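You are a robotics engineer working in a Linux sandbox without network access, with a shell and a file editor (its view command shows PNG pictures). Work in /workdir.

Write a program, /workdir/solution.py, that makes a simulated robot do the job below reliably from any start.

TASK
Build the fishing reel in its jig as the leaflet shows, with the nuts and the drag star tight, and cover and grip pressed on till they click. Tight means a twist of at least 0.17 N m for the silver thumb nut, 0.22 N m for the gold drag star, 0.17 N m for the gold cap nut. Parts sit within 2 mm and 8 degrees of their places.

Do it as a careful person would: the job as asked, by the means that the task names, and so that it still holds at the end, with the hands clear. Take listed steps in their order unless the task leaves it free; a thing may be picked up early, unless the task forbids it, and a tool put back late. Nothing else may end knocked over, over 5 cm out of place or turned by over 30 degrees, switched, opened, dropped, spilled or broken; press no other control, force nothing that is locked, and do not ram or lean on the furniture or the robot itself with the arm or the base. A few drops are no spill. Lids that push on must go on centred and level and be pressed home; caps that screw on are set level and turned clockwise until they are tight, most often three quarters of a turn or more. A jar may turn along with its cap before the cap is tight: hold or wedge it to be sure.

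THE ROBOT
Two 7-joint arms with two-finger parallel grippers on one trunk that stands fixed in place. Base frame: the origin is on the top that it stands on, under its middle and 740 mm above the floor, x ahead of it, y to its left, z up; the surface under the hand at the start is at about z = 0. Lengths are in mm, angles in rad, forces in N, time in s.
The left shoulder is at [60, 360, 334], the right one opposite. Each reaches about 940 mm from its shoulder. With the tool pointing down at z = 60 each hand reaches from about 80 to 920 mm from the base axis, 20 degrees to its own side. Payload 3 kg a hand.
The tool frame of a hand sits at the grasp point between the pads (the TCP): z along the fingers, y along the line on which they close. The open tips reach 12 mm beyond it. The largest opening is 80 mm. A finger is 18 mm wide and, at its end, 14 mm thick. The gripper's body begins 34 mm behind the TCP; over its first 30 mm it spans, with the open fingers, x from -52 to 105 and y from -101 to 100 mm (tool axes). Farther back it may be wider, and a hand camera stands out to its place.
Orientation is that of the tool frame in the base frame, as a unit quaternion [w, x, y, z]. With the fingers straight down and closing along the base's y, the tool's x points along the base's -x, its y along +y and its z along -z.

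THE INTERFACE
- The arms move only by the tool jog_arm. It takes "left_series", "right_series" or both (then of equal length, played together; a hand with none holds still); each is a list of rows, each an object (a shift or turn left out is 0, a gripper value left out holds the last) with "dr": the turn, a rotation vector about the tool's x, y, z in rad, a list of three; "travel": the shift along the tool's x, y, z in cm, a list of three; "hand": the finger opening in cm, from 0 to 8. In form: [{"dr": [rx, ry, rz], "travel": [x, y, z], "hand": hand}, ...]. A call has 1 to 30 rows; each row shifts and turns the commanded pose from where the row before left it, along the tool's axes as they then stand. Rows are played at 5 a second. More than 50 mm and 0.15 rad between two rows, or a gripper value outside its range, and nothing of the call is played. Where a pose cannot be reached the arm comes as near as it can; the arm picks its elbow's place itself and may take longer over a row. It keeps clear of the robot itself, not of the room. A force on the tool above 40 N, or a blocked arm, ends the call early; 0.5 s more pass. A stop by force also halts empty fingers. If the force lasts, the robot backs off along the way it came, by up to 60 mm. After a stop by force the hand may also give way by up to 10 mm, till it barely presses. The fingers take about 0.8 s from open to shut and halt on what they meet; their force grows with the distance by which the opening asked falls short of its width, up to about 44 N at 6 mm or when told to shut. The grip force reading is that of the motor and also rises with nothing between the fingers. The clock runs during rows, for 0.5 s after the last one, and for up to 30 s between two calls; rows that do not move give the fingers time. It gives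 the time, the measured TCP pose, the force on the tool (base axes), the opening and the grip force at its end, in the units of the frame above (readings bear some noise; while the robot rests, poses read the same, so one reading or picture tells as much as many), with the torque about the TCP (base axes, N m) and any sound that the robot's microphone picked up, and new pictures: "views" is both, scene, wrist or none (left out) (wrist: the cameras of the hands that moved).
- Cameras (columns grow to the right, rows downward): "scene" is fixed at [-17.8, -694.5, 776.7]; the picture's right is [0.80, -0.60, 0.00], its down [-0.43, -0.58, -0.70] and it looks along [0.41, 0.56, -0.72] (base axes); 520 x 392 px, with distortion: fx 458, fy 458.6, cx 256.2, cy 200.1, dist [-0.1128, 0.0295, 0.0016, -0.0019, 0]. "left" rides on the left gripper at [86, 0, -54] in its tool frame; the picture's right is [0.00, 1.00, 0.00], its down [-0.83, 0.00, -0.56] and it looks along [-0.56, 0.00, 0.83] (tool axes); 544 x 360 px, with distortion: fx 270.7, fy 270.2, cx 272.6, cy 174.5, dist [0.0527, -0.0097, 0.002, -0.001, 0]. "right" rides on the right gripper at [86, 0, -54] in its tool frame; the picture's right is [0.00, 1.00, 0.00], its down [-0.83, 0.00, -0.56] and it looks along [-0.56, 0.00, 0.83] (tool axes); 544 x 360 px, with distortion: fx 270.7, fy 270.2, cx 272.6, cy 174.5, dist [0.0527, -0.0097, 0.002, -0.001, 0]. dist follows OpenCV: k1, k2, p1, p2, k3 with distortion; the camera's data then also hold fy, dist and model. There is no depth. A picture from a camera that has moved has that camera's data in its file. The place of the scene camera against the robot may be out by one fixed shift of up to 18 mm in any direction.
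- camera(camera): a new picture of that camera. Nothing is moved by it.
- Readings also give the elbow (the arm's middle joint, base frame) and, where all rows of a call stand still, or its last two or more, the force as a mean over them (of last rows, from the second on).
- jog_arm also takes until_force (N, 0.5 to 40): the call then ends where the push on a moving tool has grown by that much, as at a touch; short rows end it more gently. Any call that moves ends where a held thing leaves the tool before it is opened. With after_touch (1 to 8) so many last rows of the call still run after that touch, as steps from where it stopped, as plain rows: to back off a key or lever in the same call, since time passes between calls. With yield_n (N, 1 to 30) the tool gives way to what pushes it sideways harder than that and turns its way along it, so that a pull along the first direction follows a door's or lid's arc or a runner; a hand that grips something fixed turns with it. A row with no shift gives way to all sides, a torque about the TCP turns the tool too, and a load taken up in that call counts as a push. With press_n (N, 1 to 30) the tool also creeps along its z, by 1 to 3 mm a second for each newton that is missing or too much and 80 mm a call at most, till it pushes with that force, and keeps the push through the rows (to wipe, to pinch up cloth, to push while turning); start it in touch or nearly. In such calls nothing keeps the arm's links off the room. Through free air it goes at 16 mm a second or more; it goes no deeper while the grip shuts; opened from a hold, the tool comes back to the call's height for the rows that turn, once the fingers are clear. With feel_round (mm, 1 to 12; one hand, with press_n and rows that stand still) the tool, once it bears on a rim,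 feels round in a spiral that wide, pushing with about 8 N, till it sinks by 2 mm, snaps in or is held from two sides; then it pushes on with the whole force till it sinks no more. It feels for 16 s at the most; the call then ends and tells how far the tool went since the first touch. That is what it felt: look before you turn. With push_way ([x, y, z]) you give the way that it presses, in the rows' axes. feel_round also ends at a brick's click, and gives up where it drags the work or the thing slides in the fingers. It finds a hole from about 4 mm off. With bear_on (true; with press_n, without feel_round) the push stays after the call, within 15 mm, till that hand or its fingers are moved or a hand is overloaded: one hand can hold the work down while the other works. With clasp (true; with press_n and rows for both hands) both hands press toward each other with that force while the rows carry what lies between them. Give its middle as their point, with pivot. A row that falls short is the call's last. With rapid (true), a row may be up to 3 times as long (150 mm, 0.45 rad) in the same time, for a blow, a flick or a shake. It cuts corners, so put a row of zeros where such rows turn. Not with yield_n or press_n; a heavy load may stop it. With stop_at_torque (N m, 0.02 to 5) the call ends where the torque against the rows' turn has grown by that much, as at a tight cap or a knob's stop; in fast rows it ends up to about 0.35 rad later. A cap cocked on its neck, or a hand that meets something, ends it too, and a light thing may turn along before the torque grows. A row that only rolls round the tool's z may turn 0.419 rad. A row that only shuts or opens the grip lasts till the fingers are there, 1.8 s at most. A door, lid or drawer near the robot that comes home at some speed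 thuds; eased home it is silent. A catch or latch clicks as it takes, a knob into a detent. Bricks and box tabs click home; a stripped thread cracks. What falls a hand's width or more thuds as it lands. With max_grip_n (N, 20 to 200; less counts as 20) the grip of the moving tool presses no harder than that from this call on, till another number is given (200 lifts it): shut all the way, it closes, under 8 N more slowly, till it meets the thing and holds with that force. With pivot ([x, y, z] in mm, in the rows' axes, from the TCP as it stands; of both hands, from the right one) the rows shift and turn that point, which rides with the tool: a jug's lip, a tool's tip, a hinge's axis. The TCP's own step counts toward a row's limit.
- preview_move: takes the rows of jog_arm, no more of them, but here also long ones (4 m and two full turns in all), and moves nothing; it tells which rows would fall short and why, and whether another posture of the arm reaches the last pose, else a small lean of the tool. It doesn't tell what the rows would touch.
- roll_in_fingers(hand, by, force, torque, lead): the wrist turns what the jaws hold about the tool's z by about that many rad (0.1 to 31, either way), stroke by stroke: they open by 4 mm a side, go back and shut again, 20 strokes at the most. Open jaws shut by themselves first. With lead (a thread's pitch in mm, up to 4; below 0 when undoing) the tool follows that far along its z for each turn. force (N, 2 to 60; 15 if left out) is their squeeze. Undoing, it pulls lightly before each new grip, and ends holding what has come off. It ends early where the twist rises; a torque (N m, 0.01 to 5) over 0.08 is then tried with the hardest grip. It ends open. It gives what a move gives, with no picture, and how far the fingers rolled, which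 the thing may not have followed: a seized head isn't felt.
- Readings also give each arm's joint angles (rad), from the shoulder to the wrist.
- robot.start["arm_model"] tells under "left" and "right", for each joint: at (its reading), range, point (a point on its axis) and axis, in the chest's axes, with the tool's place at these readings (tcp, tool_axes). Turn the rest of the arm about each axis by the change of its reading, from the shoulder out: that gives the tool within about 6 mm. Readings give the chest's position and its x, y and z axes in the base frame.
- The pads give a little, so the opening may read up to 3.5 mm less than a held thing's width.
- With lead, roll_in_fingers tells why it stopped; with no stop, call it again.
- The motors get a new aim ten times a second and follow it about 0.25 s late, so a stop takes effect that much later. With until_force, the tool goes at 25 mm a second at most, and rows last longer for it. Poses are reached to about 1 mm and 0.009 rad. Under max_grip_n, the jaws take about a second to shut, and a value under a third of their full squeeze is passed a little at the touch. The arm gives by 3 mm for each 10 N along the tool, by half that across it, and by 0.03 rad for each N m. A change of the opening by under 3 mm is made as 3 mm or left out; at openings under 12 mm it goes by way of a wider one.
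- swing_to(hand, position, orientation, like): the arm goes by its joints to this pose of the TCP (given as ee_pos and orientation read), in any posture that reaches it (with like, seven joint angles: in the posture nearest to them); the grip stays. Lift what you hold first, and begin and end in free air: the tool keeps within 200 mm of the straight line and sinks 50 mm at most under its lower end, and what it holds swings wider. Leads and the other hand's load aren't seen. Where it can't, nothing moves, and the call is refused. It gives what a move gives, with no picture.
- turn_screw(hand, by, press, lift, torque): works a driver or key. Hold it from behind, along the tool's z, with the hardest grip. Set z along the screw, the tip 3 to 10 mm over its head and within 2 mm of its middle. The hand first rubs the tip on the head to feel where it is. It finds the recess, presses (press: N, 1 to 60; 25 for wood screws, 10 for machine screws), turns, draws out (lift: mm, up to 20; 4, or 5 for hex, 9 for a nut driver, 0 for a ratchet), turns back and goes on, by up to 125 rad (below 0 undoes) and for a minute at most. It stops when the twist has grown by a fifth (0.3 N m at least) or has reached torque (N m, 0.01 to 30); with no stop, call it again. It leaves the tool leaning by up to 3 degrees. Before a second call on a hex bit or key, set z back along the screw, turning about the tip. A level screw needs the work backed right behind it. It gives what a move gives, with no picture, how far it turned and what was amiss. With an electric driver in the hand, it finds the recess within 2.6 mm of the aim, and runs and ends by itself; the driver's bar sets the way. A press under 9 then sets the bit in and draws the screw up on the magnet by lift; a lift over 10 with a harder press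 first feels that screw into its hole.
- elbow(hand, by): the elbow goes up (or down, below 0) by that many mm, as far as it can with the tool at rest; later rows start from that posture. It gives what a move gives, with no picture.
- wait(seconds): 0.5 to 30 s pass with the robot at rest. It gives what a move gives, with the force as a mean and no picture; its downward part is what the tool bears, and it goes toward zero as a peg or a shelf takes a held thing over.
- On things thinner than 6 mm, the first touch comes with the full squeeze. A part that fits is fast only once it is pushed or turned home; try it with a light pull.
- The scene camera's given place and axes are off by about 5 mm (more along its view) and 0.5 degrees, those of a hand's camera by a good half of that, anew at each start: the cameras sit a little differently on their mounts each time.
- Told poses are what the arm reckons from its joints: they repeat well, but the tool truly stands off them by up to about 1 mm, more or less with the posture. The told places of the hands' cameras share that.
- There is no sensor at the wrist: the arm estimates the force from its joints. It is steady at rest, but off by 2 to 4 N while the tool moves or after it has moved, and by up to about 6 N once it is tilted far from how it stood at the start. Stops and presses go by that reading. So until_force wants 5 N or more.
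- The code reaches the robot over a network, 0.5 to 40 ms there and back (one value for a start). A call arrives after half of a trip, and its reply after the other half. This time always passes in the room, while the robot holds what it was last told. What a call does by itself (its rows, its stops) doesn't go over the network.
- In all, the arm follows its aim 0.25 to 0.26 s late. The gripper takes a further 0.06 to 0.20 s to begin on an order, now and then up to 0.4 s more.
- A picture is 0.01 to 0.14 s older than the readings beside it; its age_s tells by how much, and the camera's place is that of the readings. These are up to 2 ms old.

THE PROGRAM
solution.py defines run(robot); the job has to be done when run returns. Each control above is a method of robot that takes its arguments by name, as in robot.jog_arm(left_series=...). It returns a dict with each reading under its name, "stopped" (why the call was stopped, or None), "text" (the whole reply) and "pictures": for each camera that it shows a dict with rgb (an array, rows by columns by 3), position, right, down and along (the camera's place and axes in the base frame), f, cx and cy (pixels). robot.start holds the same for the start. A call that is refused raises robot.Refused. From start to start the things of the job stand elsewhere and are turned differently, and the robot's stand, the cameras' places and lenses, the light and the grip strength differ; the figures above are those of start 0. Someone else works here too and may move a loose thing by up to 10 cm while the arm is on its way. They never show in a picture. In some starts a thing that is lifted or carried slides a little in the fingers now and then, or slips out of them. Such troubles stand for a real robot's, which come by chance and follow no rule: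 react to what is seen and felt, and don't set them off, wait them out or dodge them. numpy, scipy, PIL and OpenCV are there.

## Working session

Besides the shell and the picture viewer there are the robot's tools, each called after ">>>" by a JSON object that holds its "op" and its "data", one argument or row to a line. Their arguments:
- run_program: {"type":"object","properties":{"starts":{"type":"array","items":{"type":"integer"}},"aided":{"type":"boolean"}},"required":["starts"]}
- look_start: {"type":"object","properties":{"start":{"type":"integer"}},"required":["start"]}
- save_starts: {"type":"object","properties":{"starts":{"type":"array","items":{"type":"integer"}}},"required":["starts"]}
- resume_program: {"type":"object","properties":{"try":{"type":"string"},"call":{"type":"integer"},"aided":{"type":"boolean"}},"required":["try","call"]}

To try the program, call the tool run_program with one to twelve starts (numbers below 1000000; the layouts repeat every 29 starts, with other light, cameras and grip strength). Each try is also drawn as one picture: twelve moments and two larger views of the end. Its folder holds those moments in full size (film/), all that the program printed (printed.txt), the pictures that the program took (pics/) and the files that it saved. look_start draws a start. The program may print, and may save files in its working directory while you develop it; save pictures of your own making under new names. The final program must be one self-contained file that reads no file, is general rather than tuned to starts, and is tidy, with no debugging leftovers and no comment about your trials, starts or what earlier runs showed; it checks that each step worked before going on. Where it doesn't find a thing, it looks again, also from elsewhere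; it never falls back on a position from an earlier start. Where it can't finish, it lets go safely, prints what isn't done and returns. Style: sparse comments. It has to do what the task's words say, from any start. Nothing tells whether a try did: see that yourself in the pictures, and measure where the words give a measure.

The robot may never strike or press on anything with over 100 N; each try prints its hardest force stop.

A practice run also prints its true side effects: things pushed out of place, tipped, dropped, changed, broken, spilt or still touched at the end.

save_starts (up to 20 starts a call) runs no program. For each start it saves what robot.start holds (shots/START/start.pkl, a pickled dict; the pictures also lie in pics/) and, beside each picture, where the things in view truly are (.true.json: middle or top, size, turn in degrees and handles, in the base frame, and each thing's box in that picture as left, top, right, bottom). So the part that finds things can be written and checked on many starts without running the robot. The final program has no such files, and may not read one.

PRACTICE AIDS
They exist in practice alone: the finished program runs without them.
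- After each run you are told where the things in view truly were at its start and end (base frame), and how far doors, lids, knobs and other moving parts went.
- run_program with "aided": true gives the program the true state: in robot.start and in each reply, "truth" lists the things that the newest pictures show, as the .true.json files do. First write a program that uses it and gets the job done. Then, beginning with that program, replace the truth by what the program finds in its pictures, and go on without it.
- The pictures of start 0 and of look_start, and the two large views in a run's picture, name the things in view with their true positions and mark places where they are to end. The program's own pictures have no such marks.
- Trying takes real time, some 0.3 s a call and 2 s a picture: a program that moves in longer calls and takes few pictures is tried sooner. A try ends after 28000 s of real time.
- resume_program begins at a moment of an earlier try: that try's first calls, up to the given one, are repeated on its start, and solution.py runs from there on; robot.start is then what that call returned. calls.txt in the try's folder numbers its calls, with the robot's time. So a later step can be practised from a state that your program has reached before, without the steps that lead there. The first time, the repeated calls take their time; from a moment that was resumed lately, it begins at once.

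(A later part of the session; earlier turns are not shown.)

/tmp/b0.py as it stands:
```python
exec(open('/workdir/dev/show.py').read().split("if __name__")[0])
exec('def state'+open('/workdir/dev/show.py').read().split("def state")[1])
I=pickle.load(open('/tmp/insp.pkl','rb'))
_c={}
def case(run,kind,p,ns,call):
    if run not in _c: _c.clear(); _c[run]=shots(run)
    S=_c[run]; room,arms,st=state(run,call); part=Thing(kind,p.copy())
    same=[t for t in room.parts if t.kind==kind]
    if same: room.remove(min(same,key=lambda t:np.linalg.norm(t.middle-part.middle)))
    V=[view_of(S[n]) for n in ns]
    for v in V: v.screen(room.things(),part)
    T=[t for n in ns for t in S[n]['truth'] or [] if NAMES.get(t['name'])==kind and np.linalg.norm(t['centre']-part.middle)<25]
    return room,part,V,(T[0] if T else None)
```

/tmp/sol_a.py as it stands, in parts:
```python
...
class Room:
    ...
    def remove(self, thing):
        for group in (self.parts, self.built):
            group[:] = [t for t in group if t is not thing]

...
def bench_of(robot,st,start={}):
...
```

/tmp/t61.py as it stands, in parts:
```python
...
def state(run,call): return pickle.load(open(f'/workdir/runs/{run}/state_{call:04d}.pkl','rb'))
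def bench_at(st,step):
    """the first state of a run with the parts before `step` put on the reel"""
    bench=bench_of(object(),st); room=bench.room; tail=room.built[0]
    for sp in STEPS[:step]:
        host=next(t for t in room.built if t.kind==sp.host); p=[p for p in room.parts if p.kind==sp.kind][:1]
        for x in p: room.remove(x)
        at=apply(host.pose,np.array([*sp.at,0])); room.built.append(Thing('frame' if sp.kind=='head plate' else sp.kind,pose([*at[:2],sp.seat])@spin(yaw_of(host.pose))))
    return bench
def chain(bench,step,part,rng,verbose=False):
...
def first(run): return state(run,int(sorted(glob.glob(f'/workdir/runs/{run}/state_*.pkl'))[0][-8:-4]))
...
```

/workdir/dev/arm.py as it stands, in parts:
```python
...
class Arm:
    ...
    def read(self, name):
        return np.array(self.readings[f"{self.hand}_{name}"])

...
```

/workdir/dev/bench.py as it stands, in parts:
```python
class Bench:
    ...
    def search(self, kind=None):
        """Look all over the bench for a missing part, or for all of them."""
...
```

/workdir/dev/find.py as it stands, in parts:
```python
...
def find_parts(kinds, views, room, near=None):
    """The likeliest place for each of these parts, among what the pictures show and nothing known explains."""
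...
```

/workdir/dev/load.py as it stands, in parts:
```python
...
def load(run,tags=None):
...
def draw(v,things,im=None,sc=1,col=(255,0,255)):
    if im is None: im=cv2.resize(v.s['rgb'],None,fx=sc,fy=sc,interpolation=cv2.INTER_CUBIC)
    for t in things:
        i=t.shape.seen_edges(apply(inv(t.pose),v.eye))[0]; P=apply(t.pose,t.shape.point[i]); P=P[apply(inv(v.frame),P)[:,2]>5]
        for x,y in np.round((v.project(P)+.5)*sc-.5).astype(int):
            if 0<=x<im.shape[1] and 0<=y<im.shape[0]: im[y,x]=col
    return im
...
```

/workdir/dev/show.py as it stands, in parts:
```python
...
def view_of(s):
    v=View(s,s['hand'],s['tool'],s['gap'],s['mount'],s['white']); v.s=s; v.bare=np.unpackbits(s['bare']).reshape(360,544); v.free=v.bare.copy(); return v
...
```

```bash
cd /workdir; sed -n '/^15[0-9] /,/^21[0-9] /p' runs/034_start74/trace.txt | cut -c1-250 | head -70; grep -h -E "slipped|left the tool" runs/0[23]*/log.txt | wc -l; for r in runs/02[4-9]* runs/03*; do grep -E "slipped|left the tool|] plan" $r/log.txt 2>/dev/null | grep -B1 TROUBLE | grep plan | sed "s|^|${r#runs/} |" | cut -c1-170; done
```

```text
151 287.6 right swing_to {'position': '(256.37 227.22 185.76)', 'like': '(1.17 0.45 -0.00 1.82 0.36 1.03 0.96)'} -> (256.20 226.80 185.90) q (1.19 0.45 -0.02 1.82 0.37 1.04 0.95) F (5.40 1.70 0.40) gap 79.9 {'head pan, tilt': [0.361, 1.14]} 
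153 293.6 right swing_to {'position': '(291.97 251.78 176.41)', 'like': '(1.19 0.53 0.00 1.71 0.07 0.98 -2.51)'} -> (291.90 252.30 175.90) q (1.13 0.54 0.07 1.71 0.03 0.98 -2.49) F (2.60 -0.70 1.60) gap 79.9 {'head pan, tilt': [0.361, 1.14]} 
155 298.4 right jog_arm {'right_series': 1, 'max_grip_n': '20'} -> (291.70 252.20 176.10) q (1.13 0.53 0.07 1.71 0.03 0.98 -2.48) F (3.50 -1.50 -0.70) gap 20.2 {'head pan, tilt': [0.361, 1.14]} 
156 304.6 right swing_to {'position': '(311.54 277.43 149.74)', 'like': '(1.35 0.59 -0.17 1.75 0.11 0.71 1.46)'} -> (311.80 277.30 149.90) q (1.36 0.59 -0.18 1.75 0.12 0.71 1.45) F (2.20 -2.20 0.40) gap 20.2 {'head pan, tilt': [0.361, 1.14]} 
158 305.9 right swing_to {'position': '(293.29 230.40 199.92)', 'like': '(1.46 0.38 -0.28 1.96 0.12 0.72 1.45)'} -> (293.40 230.00 200.30) q (1.43 0.38 -0.24 1.96 0.10 0.72 1.46) F (3.30 -0.70 1.00) gap 20.2 {'head pan, tilt': [0.361, 1.14]} 
159 306.8 right swing_to {'position': '(236.54 227.43 139.74)', 'like': '(1.49 0.43 -0.21 2.06 0.11 0.56 1.54)'} -> (236.50 228.20 139.60) q (1.49 0.43 -0.21 2.06 0.10 0.57 1.55) F (2.50 -1.20 0.50) gap 20.2 {'head pan, tilt': [0.361, 1.14]} 
161 309.1 right jog_arm {'right_series': 2, 'until_force': '12'} -> (236.50 226.90 106.40) q (1.47 0.49 -0.18 2.06 0.13 0.50 1.54) F (1.10 1.90 0.80) gap 20.2 {'head pan, tilt': [0.361, 1.14]} 
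162 310.4 right jog_arm {'right_series': 4, 'until_force': '8'} -> (235.80 227.60 94.30) q (1.46 0.52 -0.18 2.05 0.13 0.47 1.53) F (2.00 -0.70 -0.20) gap 20.2 {'head pan, tilt': [0.361, 1.14]} 
163 311.9 right jog_arm {'right_series': 1, 'max_grip_n': '20'} -> (235.70 227.40 94.50) q (1.46 0.52 -0.18 2.06 0.13 0.47 1.53) F (1.10 0.40 -0.30) gap 6.5 {'head pan, tilt': [0.361, 1.14]} 
165 313.4 right jog_arm {'right_series': 4} -> (235.00 227.10 139.30) q (1.48 0.43 -0.20 2.06 0.10 0.56 1.55) F (3.70 0.40 -0.90) gap 6.5 {'head pan, tilt': [0.361, 1.14]} 
166 315.3 right swing_to {'position': '(235.27 226.89 189.33)', 'like': '(1.59 0.34 -0.32 2.05 0.13 0.66 1.53)'} -> (235.90 227.40 187.90) q (1.55 0.34 -0.28 2.05 0.11 0.66 1.54) F (0.50 -0.20 -1.00) gap 0.0 {'head pan, tilt': [0.361, 1.14]} stopped 
167 317.2 right swing_to {'position': '(286.31 100.23 263.41)', 'like': '(1.08 0.05 -0.04 2.17 0.26 1.07 0.90)'} -> (286.40 100.10 263.50) q (1.08 0.05 -0.04 2.17 0.27 1.07 0.89) F (3.70 -0.10 0.90) gap 0.0 {'head pan, tilt': [0.361, 1.14]} 
168 318.7 left wait {'seconds': '1.00'} -> (320.10 360.20 660.00) q (0.00 -0.70 -0.00 1.83 0.00 2.01 0.00) F (-0.90 0.10 -1.80) gap 28.1 {'head pan, tilt': [0.361, 1.14]} 
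169 320.2 right wait {'seconds': '1.00'} -> (286.40 100.10 263.20) q (1.08 0.05 -0.04 2.17 0.27 1.07 0.90) F (3.70 -0.80 0.70) gap 0.0 {'head pan, tilt': [0.361, 1.14]} 
170 321.1 right jog_arm {'right_series': 1, 'max_grip_n': '20'} -> (286.40 100.10 263.20) q (1.08 0.05 -0.04 2.17 0.27 1.07 0.90) F (3.60 -0.80 0.70) gap 13.0 {'head pan, tilt': [0.361, 1.14]} 
171 322.0 right jog_arm {'right_series': 1, 'until_force': '15'} -> (286.30 100.10 273.60) q (1.08 0.04 -0.04 2.16 0.26 1.10 0.90) F (4.00 -0.50 1.20) gap 13.0 {'head pan, tilt': [0.361, 1.14]} 
172 323.7 right swing_to {'position': '(302.58 90.70 220.06)', 'like': '(0.95 0.09 -0.00 2.28 0.63 0.93 1.05)'} -> (302.70 90.60 219.60) q (1.01 0.09 -0.07 2.28 0.64 0.94 1.04) F (3.90 -0.10 -0.20) gap 13.0 {'head pan, tilt': [0.361, 1.14]} 
174 327.0 right swing_to {'position': '(286.30 18.08 204.29)', 'like': '(1.03 -0.11 0.00 2.57 -0.00 0.69 -0.54)'} -> (286.30 18.10 204.80) q (1.02 -0.11 0.02 2.57 -0.01 0.69 -0.53) F (2.10 0.70 0.70) gap 13.0 {'head pan, tilt': [0.361, 1.14]} 
176 330.2 right swing_to {'position': '(368.32 100.10 204.29)', 'like': '(0.29 0.24 0.70 2.18 -0.23 0.78 -2.00)'} -> (368.00 100.30 204.40) q (0.29 0.24 0.70 2.19 -0.23 0.78 -2.00) F (2.30 -2.70 1.60) gap 13.0 {'head pan, tilt': [0.361, 1.14]} 
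178 333.1 right swing_to {'position': '(275.27 131.79 172.30)', 'like': '(0.80 0.22 0.35 2.26 -0.03 0.69 -1.73)'} -> (275.20 131.60 171.80) q (0.80 0.22 0.35 2.26 -0.03 0.69 -1.72) F (2.60 0.40 0.00) gap 13.0 {'head pan, tilt': [0.361, 1.14]} 
179 334.6 right swing_to {'position': '(193.08 146.92 156.69)', 'like': '(1.30 0.20 0.00 2.33 0.17 0.60 -1.46)'} -> (193.10 146.50 157.20) q (1.28 0.20 0.02 2.33 0.16 0.59 -1.45) F (1.90 -1.40 -2.10) gap 13.0 {'head pan, tilt': [0.361, 1.14]} 
181 336.2 right swing_to {'position': '(180.41 98.00 207.27)', 'like': '(1.28 -0.04 0.02 2.48 0.15 0.68 -1.44)'} -> (180.50 98.20 207.00) q (1.27 -0.04 0.03 2.48 0.15 0.68 -1.44) F (2.90 -1.20 1.50) gap 13.0 {'head pan, tilt': [0.361, 1.14]} 
182 339.5 right swing_to {'position': '(150.54 164.54 166.05)', 'like': '(1.10 0.16 0.30 2.50 0.09 0.16 -3.41)'} -> (150.30 164.70 166.20) q (1.02 0.16 0.36 2.50 0.01 0.16 -3.35) F (3.10 -0.80 -0.70) gap 13.0 {'head pan, tilt': [0.361, 1.14]} 
184 344.2 right swing_to {'position': '(401.87 -55.61 283.41)', 'like': '(0.56 -0.28 0.18 2.55 0.01 0.71 -1.63)'} -> (401.70 -55.70 283.20) q (0.55 -0.28 0.19 2.56 0.01 0.70 -1.64) F (1.50 -1.60 -0.10) gap 13.0 {'head pan, tilt': [0.361, 1.14]} 
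185 347.2 right swing_to {'position': '(390.00 -330.00 380.00)', 'like': '(0.09 -0.72 0.00 2.61 0.00 1.26 0.09)'} -> (390.00 -330.50 380.20) q (0.08 -0.72 0.01 2.60 0.00 1.26 0.09) F (2.50 -0.30 1.00) gap 13.0 {'head pan, tilt': [0.361, 1.14]} 
186 349.6 right swing_to {'position': '(433.66 -62.66 282.19)', 'like': '(0.36 -0.04 0.35 2.22 -0.09 1.16 -1.10)'} -> (433.70 -62.00 281.90) q (0.39 -0.04 0.32 2.22 -0.10 1.16 -1.09) F (2.10 1.30 1.00) gap 13.0 {'head pan, tilt': [0.361, 1.14]} 
187 351.9 right swing_to {'position': '(217.33 210.05 141.19)', 'like': '(0.62 0.64 0.70 1.83 -0.18 1.07 -2.29)'} -> (217.20 210.10 140.70) q (0.59 0.65 0.73 1.83 -0.21 1.07 -2.27) F (3.10 0.10 -0.50) gap 13.0 {'head pan, tilt': [0.361, 1.14]} 
189 355.5 left wait {'seconds': '1.00'} -> (320.10 360.20 660.00) q (0.00 -0.70 -0.00 1.83 0.00 2.01 0.00) F (-0.70 0.60 -1.60) gap 28.1 {'head pan, tilt': [0.361, 1.14]} 
190 357.0 right wait {'seconds': '1.00'} -> (217.60 209.90 141.00) q (0.59 0.65 0.73 1.83 -0.21 1.07 -2.27) F (3.20 0.10 -0.30) gap 13.0 {'head pan, tilt': [0.361, 1.14]} 
191 359.4 right swing_to {'position': '(194.03 146.46 157.87)', 'like': '(1.30 0.19 0.00 2.33 0.17 0.60 -1.46)'} -> (194.00 146.30 158.50) q (1.29 0.19 0.01 2.33 0.17 0.60 -1.46) F (3.50 -0.70 -0.80) gap 13.0 {'head pan, tilt': [0.361, 1.14]} 
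193 363.2 right swing_to {'position': '(151.49 164.07 167.22)', 'like': '(1.10 0.16 0.30 2.50 0.09 0.16 -3.42)'} -> (151.70 164.30 166.90) q (0.97 0.16 0.41 2.50 0.01 0.15 -3.36) F (3.60 -1.00 -0.20) gap 13.0 {'head pan, tilt': [0.361, 1.14]} 
195 365.5 right swing_to {'position': '(143.74 114.77 297.38)', 'like': '(1.66 -0.29 -0.28 2.59 -0.04 0.50 -3.30)'} -> (144.10 114.90 297.20) q (1.65 -0.29 -0.27 2.59 -0.03 0.50 -3.31) F (2.00 -2.90 0.90) gap 13.0 {'head pan, tilt': [0.361, 1.14]} 
196 372.2 right swing_to {'position': '(112.93 104.23 142.36)', 'like': '(1.35 0.09 0.01 2.63 -0.86 0.14 1.15)'} -> (113.10 104.60 142.10) q (1.33 0.09 0.03 2.63 -0.84 0.14 1.13) F (1.40 -1.00 -1.30) gap 13.0 {'head pan, tilt': [0.361, 1.14]} 
198 384.4 right jog_arm {'right_series': 1, 'max_grip_n': '20'} -> (113.00 104.70 142.10) q (1.33 0.09 0.03 2.63 -0.85 0.15 1.14) F (1.90 -1.90 -0.10) gap 79.9 {'head pan, tilt': [0.361, 1.14]} 
199 386.1 right swing_to {'position': '(292.21 61.18 262.96)', 'like': '(1.10 -0.17 0.02 2.51 -0.42 0.66 1.01)'} -> (292.70 60.40 263.10) q (1.07 -0.17 0.04 2.51 -0.41 0.66 1.00) F (0.90 1.30 -2.20) gap 79.9 {'head pan, tilt': [0.361, 1.14]} 
200 387.5 right swing_to {'position': '(330.00 -40.00 380.00)', 'like': '(0.87 -0.43 0.00 2.39 0.00 1.18 0.87)'} -> (330.40 -39.90 380.40) q (0.85 -0.43 0.01 2.38 0.01 1.19 0.86) F (2.70 1.20 -0.60) gap 79.9 {'head pan, tilt': [0.361, 1.14]} 
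201 389.2 right swing_to {'position': '(313.73 43.58 267.86)', 'like': '(1.15 -0.15 -0.01 2.47 -0.73 0.83 0.32)'} -> (313.90 43.70 267.40) q (1.11 -0.15 0.03 2.48 -0.73 0.82 0.31) F (1.20 -2.60 2.00) gap 79.9 {'head pan, tilt': [0.361, 1.14]} 
202 390.9 right swing_to {'position': '(150.56 93.47 129.55)', 'like': '(1.43 0.12 -0.02 2.56 -1.47 0.48 -0.24)'} -> (149.90 93.20 129.50) q (1.38 0.12 0.04 2.56 -1.48 0.48 -0.24) F (1.10 -1.00 0.80) gap 79.9 {'head pan, tilt': [0.361, 1.14]} 
204 392.7 right swing_to {'position': '(314.13 42.88 268.09)', 'like': '(1.12 -0.16 0.02 2.48 -0.74 0.83 0.32)'} -> (314.90 42.10 267.80) q (1.09 -0.16 0.05 2.48 -0.73 0.83 0.31) F (1.10 0.20 1.70) gap 79.9 {'head pan, tilt': [0.361, 1.14]} 
205 394.4 right swing_to {'position': '(330.00 -40.00 380.00)', 'like': '(0.87 -0.43 0.00 2.39 0.00 1.18 0.87)'} -> (329.60 -39.70 380.30) q (0.90 -0.43 -0.02 2.39 -0.01 1.18 0.88) F (3.40 -0.40 1.40) gap 79.9 {'head pan, tilt': [0.361, 1.14]} 
206 396.0 right swing_to {'position': '(311.11 86.33 258.86)', 'like': '(1.17 -0.03 0.02 2.35 -0.71 0.86 0.32)'} -> (311.50 86.10 258.20) q (1.08 -0.03 0.10 2.35 -0.70 0.86 0.32) F (1.50 -1.10 -0.10) gap 79.9 {'head pan, tilt': [0.361, 1.14]} 
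207 397.7 right swing_to {'position': '(125.56 168.47 89.55)', 'like': '(1.47 0.37 0.03 2.31 -1.41 0.53 -0.22)'} -> (125.60 168.30 89.20) q (1.43 0.37 0.07 2.31 -1.43 0.54 -0.22) F (0.80 -1.30 1.00) gap 79.9 {'head pan, tilt': [0.361, 1.14]} 
209 399.9 right jog_arm {'right_series': 2, 'until_force': '12'} -> (125.50 167.70 57.40) q (1.45 0.46 0.04 2.28 -1.64 0.53 0.04) F (0.30 -1.50 2.40) gap 79.9 {'head pan, tilt': [0.361, 1.14]} 
210 401.2 right jog_arm {'right_series': 4, 'until_force': '8'} -> (125.70 168.00 44.60) q (1.45 0.49 0.04 2.26 -1.67 0.53 0.07) F (1.40 -1.00 1.00) gap 79.9 {'head pan, tilt': [0.361, 1.14]} 
12
027_start14 [244] plan spool (183.78 504.13 45.91) 0.00 <0.2 -0.1 0.1 y139.0 t0> True 4.74 left drop 0.00 hold (3.00 0.00 89.00) lean 45.00 cpu 3.82
027_start5 [261] plan pillar (282.35 205.20 41.99) 0.00 <0.7 -0.2 0.0 y-90.0 t0> True 0.99 right drop 0.00 hold (6.00 0.00 52.50) lean 15.00 cpu 1.34
028_start29 [231] plan foot (232.59 445.37 13.27) 90.00 <-0.6 1.6 -0.3 y167.0 t90> False 10.28 left drop 0.00 hold (-6.00 0.00 48.00) lean 90.00 cpu 31.32
028_start29 [1619] plan cap (406.50 224.23 16.93) 180.00 - False 10.86 left drop 3.00 hold (-3.00 0.00 -4.00) lean -45.00 cpu 8.77
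032_start35 [551] plan nut (190.16 277.80 7.09) 3.22 <-0.2 0.2 -0.1 y-112.0 t0> False 3.35 right drop 0.00 hold (3.00 0.00 18.00) lean -15.00 cpu 12.07
032_start35 [875] plan steel washer (349.77 -110.43 19.60) 0.00 <0.2 0.4 0.4 y-90.0 t0> True 0.77 right drop 6.00 hold (6.00 0.00 9.50) lean 30.00 cpu 3.26
034_start46 [1011] plan cover (415.08 2.00 12.52) 0.00 <0.9 -2.0 0.5 y-89.0 t0> True 4.98 left drop 0.00 hold (0.00 0.00 31.00) lean 30.00 cpu 26.41
034_start46 [1110] plan cover (387.91 162.14 22.44) 180.00 <0.1 -0.1 0.6 y35.0 t180> False 8.16 left drop 3.00 hold (3.00 0.00 7.00) lean 30.00 cpu 19.88
034_start47 [185] plan foot (144.30 90.29 13.02) 90.00 <-0.3 -0.3 -0.0 y-133.0 t90> False 3.99 left drop 0.00 hold (-3.00 0.00 51.00) lean -75.00 cpu 20.88
034_start47 [1258] plan crank (419.57 3.13 14.87) 0.00 <0.4 0.9 0.1 y91.0 t0> True 2.33 right drop 0.00 hold (11.00 0.00 17.00) lean 15.00 cpu 7.53
034_start74 [154] plan spool (248.91 227.55 54.86) 17.23 <-0.9 -0.5 -0.9 y-179.0 t18> True 0.46 right drop 0.00 hold (0.00 0.00 87.50) lean 15.00 cpu 0.58
034_start74 [197] plan spool (151.42 170.48 36.11) 90.04 <-0.4 0.5 -0.1 y87.0 t90> False 11.20 right drop 3.00 hold (-9.00 0.00 71.50) lean -60.00 cpu 9.15
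```

```bash
cd /workdir; cat > /tmp/b5.py <<'E'
exec(open('/tmp/b0.py').read())
S={s['n']:s for f in sorted(glob.glob('/workdir/runs/034_start74/shots_01*.pkl')) for s in pickle.load(open(f,'rb'))[:110]}
room,arms,st=state('034_start74',144)
for n,s in S.items():
    T=[t for t in s['truth'] or [] if 'spool' in t['name'] and 'bush' not in t['name']]
    if T: print(n,s['hand'],s['tool'][:3,3],T[0]['centre'],T[0]['yaw'],T[0]['tilt'],T[0].get('box'))
E
python3 /tmp/b5.py
```

```text
48 right [273.7 184.  176.5] [248.0, 227.0, 54.0] -179.0 18 None
49 right [256.2 226.8 185.9] [248.0, 227.0, 54.0] -179.0 18 None
50 right [291.9 252.3 175.9] [248.0, 227.0, 54.0] -179.0 18 None
51 right [311.8 277.3 149.9] [248.0, 227.0, 54.0] -179.0 18 None
52 right [236.5 228.2 139.6] [248.0, 227.0, 54.0] -179.0 18 None
53 right [235.7 227.4  94.5] [248.0, 227.0, 54.0] -179.0 18 None
54 right [302.7  90.6 219.6] [151.0, 171.0, 36.0] 87.0 90 None
55 right [286.3  18.1 204.8] [151.0, 171.0, 36.0] 87.0 90 None
56 right [368.  100.3 204.4] [151.0, 171.0, 36.0] 87.0 90 None
57 right [193.1 146.5 157.2] [151.0, 171.0, 36.0] 87.0 90 None
58 right [150.3 164.7 166.2] [151.0, 171.0, 36.0] 87.0 90 None
59 right [217.2 210.1 140.7] [151.0, 171.0, 36.0] 87.0 90 None
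60 right [194.  146.3 158.5] [151.0, 171.0, 36.0] 87.0 90 None
61 right [151.7 164.3 166.9] [151.0, 171.0, 36.0] 87.0 90 None
62 right [113.1 104.6 142.1] [151.0, 171.0, 36.0] 87.0 90 None
63 right [149.9  93.2 129.5] [151.0, 171.0, 36.0] 87.0 90 None
64 right [125.6 168.3  89.2] [151.0, 171.0, 36.0] 87.0 90 None
65 right [125.7 168.2  44.8] [151.0, 171.0, 35.0] 86.0 89 None
66 right [294.5   9.1 218.4] [94.0, -23.0, 35.0] -10.0 90 None
67 right [195.1 -15.2 204.6] [94.0, -23.0, 35.0] -10.0 90 None
68 right [238.5  41.9 218.4] [94.0, -23.0, 35.0] -10.0 90 None
69 right [ 310.8 -194.9  218.7] [94.0, -23.0, 35.0] -10.0 90 None
70 right [395.8 -24.2 218.6] [94.0, -23.0, 35.0] -10.0 90 None
71 right [ 374.7 -271.1  218.7] [94.0, -23.0, 35.0] -10.0 90 None
72 right [ 374.8 -500.   218.8] [94.0, -23.0, 35.0] -10.0 90 None
73 right [ 289.9 -584.7  219. ] [94.0, -23.0, 35.0] -10.0 90 None
74 right [ 204.7 -584.9  218.9] [94.0, -23.0, 35.0] -10.0 90 None
75 right [ 503.6 -299.9  216.4] [94.0, -23.0, 35.0] -10.0 90 None
76 left [403.9 385.3 218. ] [94.0, -23.0, 35.0] -10.0 90 None
77 left [501.5 300.  216.5] [94.0, -23.0, 35.0] -10.0 90 None
78 left [310.3 490.6 218.7] [94.0, -23.0, 35.0] -10.0 90 None
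79 left [225.8 490.9 219. ] [94.0, -23.0, 35.0] -10.0 90 None
80 left [234.6 555.4 218.5] [94.0, -23.0, 35.0] -10.0 90 None
81 left [311.1 534.5 218.6] [94.0, -23.0, 35.0] -10.0 90 None
82 left [396.  534.6 219. ] [94.0, -23.0, 35.0] -10.0 90 None
83 left [429.3 415.2 216.4] [94.0, -23.0, 35.0] -10.0 90 None
84 left [225.  -60.9 218.7] [94.0, -23.0, 35.0] -10.0 90 None
85 left [395.9 -60.3 219.8] [94.0, -23.0, 35.0] -10.0 90 None
86 left [149.5 -40.2 218.9] [94.0, -23.0, 35.0] -10.0 90 None
87 left [149.8  45.4 219. ] [94.0, -23.0, 35.0] -10.0 90 None
88 left [311.6 150.5 218.7] [94.0, -23.0, 35.0] -10.0 90 None
89 left [225.5 -19.7 218.4] [94.0, -23.0, 35.0] -10.0 90 None
90 left [429.6 -71.1 216.1] [94.0, -23.0, 35.0] -10.0 90 None
91 left [405.1 524.2 216.9] [94.0, -23.0, 35.0] -10.0 90 None
92 left [516.1 470.2 218.5] [94.0, -23.0, 35.0] -10.0 90 None
93 right [ 350.3 -234.2  218.4] [94.0, -23.0, 35.0] -10.0 90 None
94 right [ 415.1 -310.5  218.4] [94.0, -23.0, 35.0] -10.0 90 None
95 right [189.  -85.4 219.3] [94.0, -23.0, 35.0] -10.0 90 None
96 right [ 384.4 -224.3  216.4] [94.0, -23.0, 35.0] -10.0 90 None
97 right [ 223.6 -615.7  219. ] [94.0, -23.0, 35.0] -10.0 90 None
98 right [ 160.2 -623.6  218.3] [94.0, -23.0, 35.0] -10.0 90 None
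99 right [ 544.1 -254.8  216.2] [94.0, -23.0, 35.0] -10.0 90 None
100 left [444.1 339.8 218.6] [94.0, -23.0, 35.0] -10.0 90 None
101 left [265.8 445.9 218.7] [94.0, -23.0, 35.0] -10.0 90 None
102 left [245.4 551.5 216.7] [94.0, -23.0, 35.0] -10.0 90 None
103 left [330.1 550.7 216.3] [94.0, -23.0, 35.0] -10.0 90 None
104 left [350.8 105.7 218.4] [94.0, -23.0, 35.0] -10.0 90 None
105 left [350.4  20.4 218.7] [94.0, -23.0, 35.0] -10.0 90 None
106 left [189.1  -0.1 218.7] [94.0, -23.0, 35.0] -10.0 90 None
107 left [245.4  55.7 218.5] [94.0, -23.0, 35.0] -10.0 90 None
108 left [330.1 225.6 218.5] [94.0, -23.0, 35.0] -10.0 90 None
109 left [415.1 480.4 218.6] [94.0, -23.0, 35.0] -10.0 90 None
110 left [265.5 574.3 219.4] [94.0, -23.0, 35.0] -10.0 90 None
111 left [470.6  -0.1 218.4] [94.0, -23.0, 35.0] -10.0 90 None
112 left [203.1  -0.2 216.4] [94.0, -23.0, 35.0] -10.0 90 None
113 left [543.6 425.6 216.5] [94.0, -23.0, 35.0] -10.0 90 None
114 left [479.1 360.2 218.5] [94.0, -23.0, 35.0] -10.0 90 None
115 right [ 330.1 -214.5  218.2] [94.0, -23.0, 35.0] -10.0 90 None
116 right [ 394.6 -290.9  218.9] [94.0, -23.0, 35.0] -10.0 90 None
117 right [ 330.8 -554.8  218.7] [94.0, -23.0, 35.0] -10.0 90 None
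118 right [ 330.4 -425.3  218.2] [94.0, -23.0, 35.0] -10.0 90 None
119 right [169.8  20.1 219. ] [94.0, -23.0, 35.0] -10.0 90 None
120 right [331.2  40.4 219.2] [94.0, -23.0, 35.0] -10.0 90 None
121 right [501.2 -44.8 218.7] [94.0, -23.0, 35.0] -10.0 90 None
122 right [ 523.8 -319.8  215.9] [94.0, -23.0, 35.0] -10.0 90 None
123 left [423.9 405.2 218.6] [94.0, -23.0, 35.0] -10.0 90 None
124 left [521.3 490.3 215.8] [94.0, -23.0, 35.0] -10.0 90 None
125 left [330.6 510.4 219.2] [94.0, -23.0, 35.0] -10.0 90 None
126 left [245.1 511.1 218.8] [94.0, -23.0, 35.0] -10.0 90 None
127 left [309.9 530.8 216.6] [94.0, -23.0, 35.0] -10.0 90 None
128 left [415.6 255.3 219.1] [94.0, -23.0, 35.0] -10.0 90 None
129 left [254.1 -20.  219.1] [94.0, -23.0, 35.0] -10.0 90 None
130 left [449.  -50.7 216.3] [94.0, -23.0, 35.0] -10.0 90 None
131 left [225.4 121.2 218.7] [94.0, -23.0, 35.0] -10.0 90 None
132 left [330.2 554.2 218.9] [94.0, -23.0, 35.0] -10.0 90 None
133 left [449.7 521.  216.4] [94.0, -23.0, 35.0] -10.0 90 None
134 left [395.3 533.9 216.2] [94.0, -23.0, 35.0] -10.0 90 None
135 left [523.3 404.7 216.3] [94.0, -23.0, 35.0] -10.0 90 None
136 left [170.6 -50.7 217. ] [94.0, -23.0, 35.0] -10.0 90 None
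137 right [ 310.9 -194.3  219. ] [94.0, -23.0, 35.0] -10.0 90 None
138 right [ 375.  -270.9  218.2] [94.0, -23.0, 35.0] -10.0 90 None
139 right [395.6 -23.8 218.7] [94.0, -23.0, 35.0] -10.0 90 None
140 right [ 374.6 -499.7  219.2] [94.0, -23.0, 35.0] -10.0 90 None
141 right [ 289.4 -584.5  218.8] [94.0, -23.0, 35.0] -10.0 90 None
142 right [ 204.7 -584.1  218.9] [94.0, -23.0, 35.0] -10.0 90 None
143 right [ 503.1 -299.7  215.8] [94.0, -23.0, 35.0] -10.0 90 None
144 left [404.3 385.1 218.6] [94.0, -23.0, 35.0] -10.0 90 None
145 left [501.3 300.1 216.7] [94.0, -23.0, 35.0] -10.0 90 None
146 left [310.3 490.6 219.1] [94.0, -23.0, 35.0] -10.0 90 None
147 left [225.6 490.9 218.9] [94.0, -23.0, 35.0] -10.0 90 None
148 left [234.6 555.3 219.2] [94.0, -23.0, 35.0] -10.0 90 None
149 left [311.  534.3 218.7] [94.0, -23.0, 35.0] -10.0 90 None
150 left [396.  534.6 218.5] [94.0, -23.0, 35.0] -10.0 90 None
151 left [428.7 415.8 216. ] [94.0, -23.0, 35.0] -10.0 90 None
152 left [224.2 -61.3 219. ] [94.0, -23.0, 35.0] -10.0 90 None
153 left [396.5 -60.8 219. ] [94.0, -23.0, 35.0] -10.0 90 None
154 left [148.7 -40.3 219. ] [94.0, -23.0, 35.0] -10.0 90 None
155 left [149.2  45.4 218.8] [94.0, -23.0, 35.0] -10.0 90 None
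156 left [311.3 151.4 219.3] [94.0, -23.0, 35.0] -10.0 90 None
157 left [225.5 -19.  218.2] [94.0, -23.0, 35.0] -10.0 90 None
```

```bash
cd /workdir; cat > /tmp/b5.py <<'E'
exec(open('/tmp/b0.py').read())
S={s['n']:s for f in sorted(glob.glob('/workdir/runs/034_start74/shots_01*.pkl')) for s in pickle.load(open(f,'rb'))[:50]}
pickle.dump(S,open('/tmp/s74.pkl','wb'))
room,arms,st=state('034_start74',144)
ims=[draw(view_of(S[n]),room.trunk[:2]) for n in (66,67,68,84,86,87)]
cv2.imwrite('/tmp/m.png',np.vstack([np.hstack(ims[:3]),np.hstack(ims[3:])])[...,::-1])
E
python3 /tmp/b5.py;  sed -n '/^211 /,/^222 /p' runs/034_start74/trace.txt | cut -c1-250
```

```text
211 402.5 right jog_arm {'right_series': 1, 'max_grip_n': '20'} -> (125.70 168.20 44.80) q (1.45 0.49 0.04 2.26 -1.67 0.53 0.07) F (0.10 -0.60 0.40) gap 70.2 {'head pan, tilt': [0.361, 1.14]} 
213 404.0 right jog_arm {'right_series': 4} -> (125.40 167.90 89.60) q (1.43 0.37 0.06 2.32 -1.56 0.53 -0.06) F (1.10 -1.80 -1.40) gap 69.8 {'head pan, tilt': [0.361, 1.14]} 
214 405.7 right jog_arm {'right_series': 3, 'until_force': '15'} -> (125.80 167.70 120.20) q (1.42 0.29 0.08 2.35 -1.48 0.53 -0.15) F (0.90 -2.20 -2.00) gap 69.8 {'head pan, tilt': [0.361, 1.14]} 
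215 407.4 right jog_arm {'right_series': 3, 'until_force': '15'} -> (125.80 167.20 150.10) q (1.41 0.21 0.09 2.38 -1.39 0.54 -0.25) F (1.00 -0.40 -1.40) gap 69.8 {'head pan, tilt': [0.361, 1.14]} 
216 409.1 right jog_arm {'right_series': 3, 'until_force': '15'} -> (125.30 167.00 179.80) q (1.40 0.13 0.11 2.40 -1.29 0.55 -0.35) F (-0.50 -1.40 -1.70) gap 69.8 {'head pan, tilt': [0.361, 1.14]} 
217 410.6 right jog_arm {'right_series': 3, 'until_force': '15'} -> (125.50 167.20 197.80) q (1.39 0.09 0.12 2.41 -1.24 0.56 -0.41) F (1.10 -1.30 -1.20) gap 69.8 {'head pan, tilt': [0.361, 1.14]} 
218 413.5 right swing_to {'position': '(272.84 -20.29 179.39)', 'like': '(1.10 0.04 0.08 2.44 -0.47 1.13 -1.67)'} -> (266.90 24.40 182.80) q (1.15 0.03 0.05 2.44 -0.50 0.96 -1.55) F (1.60 -0.80 0.20) gap 55.4 {'head pan, tilt': [0.361, 1.14]} stopped
219 415.0 left wait {'seconds': '1.00'} -> (320.10 360.20 660.00) q (0.00 -0.70 -0.00 1.83 0.00 2.01 0.00) F (-0.70 0.00 0.30) gap 28.1 {'head pan, tilt': [0.361, 1.14]} 
220 416.5 right wait {'seconds': '1.00'} -> (266.60 25.70 182.80) q (1.16 0.04 0.06 2.44 -0.50 0.96 -1.56) F (1.30 -0.40 0.40) gap 0.0 {'head pan, tilt': [0.361, 1.14]} 
221 417.4 right jog_arm {'right_series': 1, 'max_grip_n': '20'} -> (266.60 25.70 182.80) q (1.16 0.04 0.06 2.44 -0.50 0.96 -1.56) F (1.30 -0.30 0.50) gap 13.0 {'head pan, tilt': [0.361, 1.14]} 
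222 418.3 right jog_arm {'right_series': 1, 'until_force': '15'} -> (266.10 25.70 193.20) q (1.15 0.01 0.06 2.43 -0.49 0.98 -1.57) F (0.70 -1.40 1.20) gap 13.0 {'head pan, tilt': [0.361, 1.14]} 
```

View /tmp/m.png

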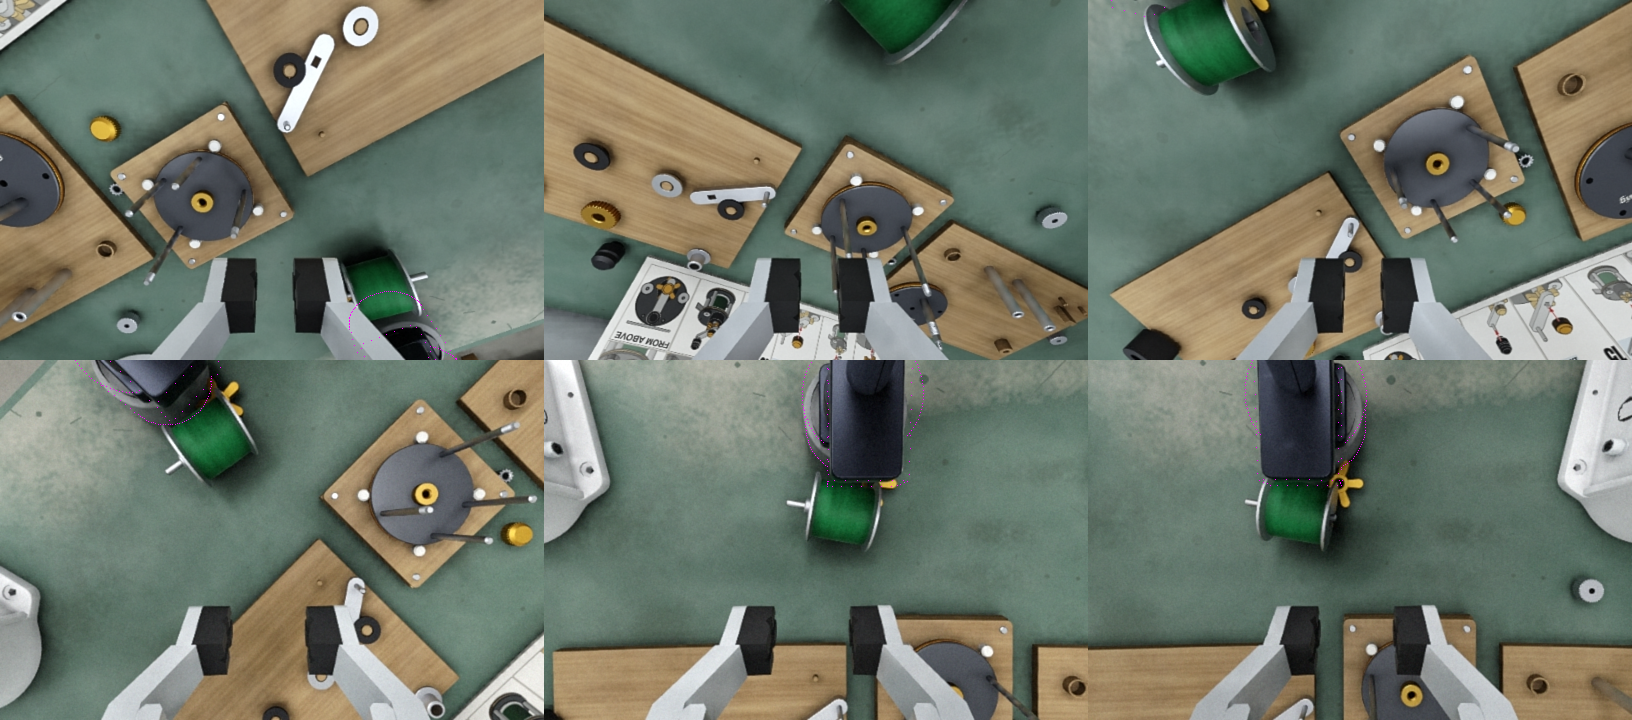

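```bash
cd /workdir; cat > /tmp/b5.py <<'E'
exec(open('/tmp/b0.py').read())
S=pickle.load(open('/tmp/s74.pkl','rb'))
room,arms,st=state('034_start74',144)
room.remove([p for p in room.parts if p.kind=='spool'][0])
print([(p.kind,p.middle) for p in room.parts if np.linalg.norm(p.middle-[94,-23,35])<120])
V=[view_of(S[n]) for n in range(69,93)]
print(find_parts(['spool'],V,room))
room.parts=[]
F=find_parts(['spool'],V,room); print([(f.middle,f.score) for f in F]); 
room.parts=F; G=find_parts(['star'],V,room); print([(f.middle,f.score) for f in G]); pickle.dump([f.pose for f in F+G],open('/tmp/p74.pkl','wb'))
E
python3 /tmp/b5.py; cat > /tmp/t82.py <<'E'
exec(open('/tmp/t61.py').read().split("def drop")[0])
st=state('034_start74',144); b=bench_of(object(),st); P=pickle.load(open('/tmp/p74.pkl','rb'))
part=[p for p in b.room.parts if p.kind=='spool'][0]; part.pose=P[0]
star=[p for p in b.room.parts if p.kind=='star'][0]; star.pose=P[1]
print(chain(b,1,part,None))
st=first('034_start74'); b=bench_at(st,15); star=[p for p in b.room.parts if p.kind=='star'][0]; star.pose=P[1]
print(chain(b,15,star,None))
E
python3 /tmp/t82.py
```

```text
[('star', array([112.6,  10.1,   6. ]))]
[]
[(array([ 94.8, -23.2,  35.6]), 1820.9327449258108)]
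[(array([64.4, 20.3, 12.8]), 579.9406933175851)]
(True, ['direct c3.0 l t0 lean-28 cpu2'])
(True, ['rest c17.8 l t96 lean34 cpu9 -> t96', 'rest c3.5 l t0 lean60 cpu7 -> t0', 'direct c1.5 r t0 lean0 cpu1'])
```

```bash
cd /workdir; python3 - <<'E'
import re,glob
for f in sorted(glob.glob('runs/02[7-9]*/trace.txt')+glob.glob('runs/03*/trace.txt')):
    L=[l for l in open(f).read().split('\n') if l and l[0].isdigit()]
    log=open(f.replace('trace','log')).read()
    for m in re.finditer(r'\[(\d+)\] TROUBLE .*(slipped|left the tool)',log):
        c=int(m[1]); i=max(k for k,l in enumerate(L) if int(l.split()[0])<=c)
        j=max(k for k in range(i) if 'max_grip_n' in L[k])
        print(f[5:16],' | '.join(f"{float(l.split()[1])-float(L[j].split()[1]):.1f}s {l.split()[3][:3]} {re.search(r'-> (\([^)]*\))',l)[1]} g{re.search(r'gap (\S+)',l)[1]}" for l in L[j:i+1]))
E
```

```text
027_start14 0.0s jog (186.40 505.90 89.50) g6.6 | 1.5s jog (185.60 505.20 135.40) g6.6 | 3.0s swi (190.60 511.20 191.10) g0.0 | 4.3s swi (157.30 472.80 241.30) g0.0
027_start5/ 0.0s jog (288.80 205.10 62.80) g12.5 | 1.3s jog (288.10 204.40 107.10) g0.0
028_start29 0.0s jog (228.00 429.90 26.10) g56.3 | 1.8s jog (228.50 430.40 71.50) g44.7
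028_start29 0.0s jog (405.80 227.60 27.70) g24.0 | 1.4s jog (405.80 228.10 72.90) g24.0 | 5.6s jog (402.40 227.60 90.20) g0.0Traceback (most recent call last):
  File "<stdin>", line 4, in <module>
FileNotFoundError: [Errno 2] No such file or directory: 'runs/029_start9/log.txt'
```

```bash
cd /workdir; python3 - <<'E'
import re,glob
for f in sorted(glob.glob('runs/03[24]*/trace.txt')):
    L=[l for l in open(f).read().split('\n') if l and l[0].isdigit()]
    log=open(f.replace('trace','log')).read()
    for m in re.finditer(r'\[(\d+)\] TROUBLE .*(slipped|left the tool)',log):
        c=int(m[1]); i=max(k for k,l in enumerate(L) if int(l.split()[0])<=c)
        j=max(k for k in range(i) if 'max_grip_n' in L[k])
        print(f[5:16],' | '.join(f"{float(l.split()[1])-float(L[j].split()[1]):.1f}s {l.split()[3][:3]} {re.search(r'-> (\([^)]*\))',l)[1]} g{re.search(r'gap (\S+)',l)[1]}" for l in L[j:i+1]))
E
```

```text
032_start35 0.0s jog (187.70 278.10 18.30) g24.1 | 1.4s jog (187.90 278.10 63.50) g24.1 | 3.2s swi (221.90 269.90 188.00) g24.1 | 4.9s swi (194.60 125.60 190.30) g24.1 | 6.5s swi (162.40 -19.30 204.50) g24.1 | 8.2s swi (162.70 -19.40 74.80) g24.1 | 10.8s jog (162.30 -19.20 28.70) g19.3
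032_start35 0.0s jog (354.00 -105.80 27.90) g29.0 | 1.6s jog (353.50 -106.00 72.40) g19.1
034_start46 0.0s jog (408.70 0.20 31.20) g42.5 | 1.5s jog (408.40 0.30 76.40) g42.5 | 3.3s swi (408.50 1.30 206.00) g42.5 | 4.5s swi (347.00 -41.00 198.20) g25.0 | 6.1s swi (259.50 2.20 237.70) g0.0
034_start46 0.0s jog (385.60 165.40 28.90) g42.9 | 1.5s jog (385.50 165.50 73.40) g42.9 | 4.7s swi (338.40 172.80 75.60) g42.9 | 7.0s swi (339.70 159.20 90.00) g42.9 | 9.5s swi (389.40 171.00 109.20) g25.0
034_start47 0.0s jog (157.40 77.10 22.40) g56.3 | 1.8s jog (157.80 76.80 67.70) g47.0
034_start47 0.0s jog (432.60 3.20 17.20) g17.5 | 1.5s jog (432.20 2.70 61.00) g0.0
034_start74 0.0s jog (235.70 227.40 94.50) g6.5 | 1.5s jog (235.00 227.10 139.30) g6.5 | 3.4s swi (235.90 227.40 187.90) g0.0 | 5.3s swi (286.40 100.10 263.50) g0.0
034_start74 0.0s jog (125.70 168.20 44.80) g70.2 | 1.5s jog (125.40 167.90 89.60) g69.8 | 3.2s jog (125.80 167.70 120.20) g69.8 | 4.9s jog (125.80 167.20 150.10) g69.8 | 6.6s jog (125.30 167.00 179.80) g69.8 | 8.1s jog (125.50 167.20 197.80) g69.8 | 11.0s swi (266.90 24.40 182.80) g55.4
```

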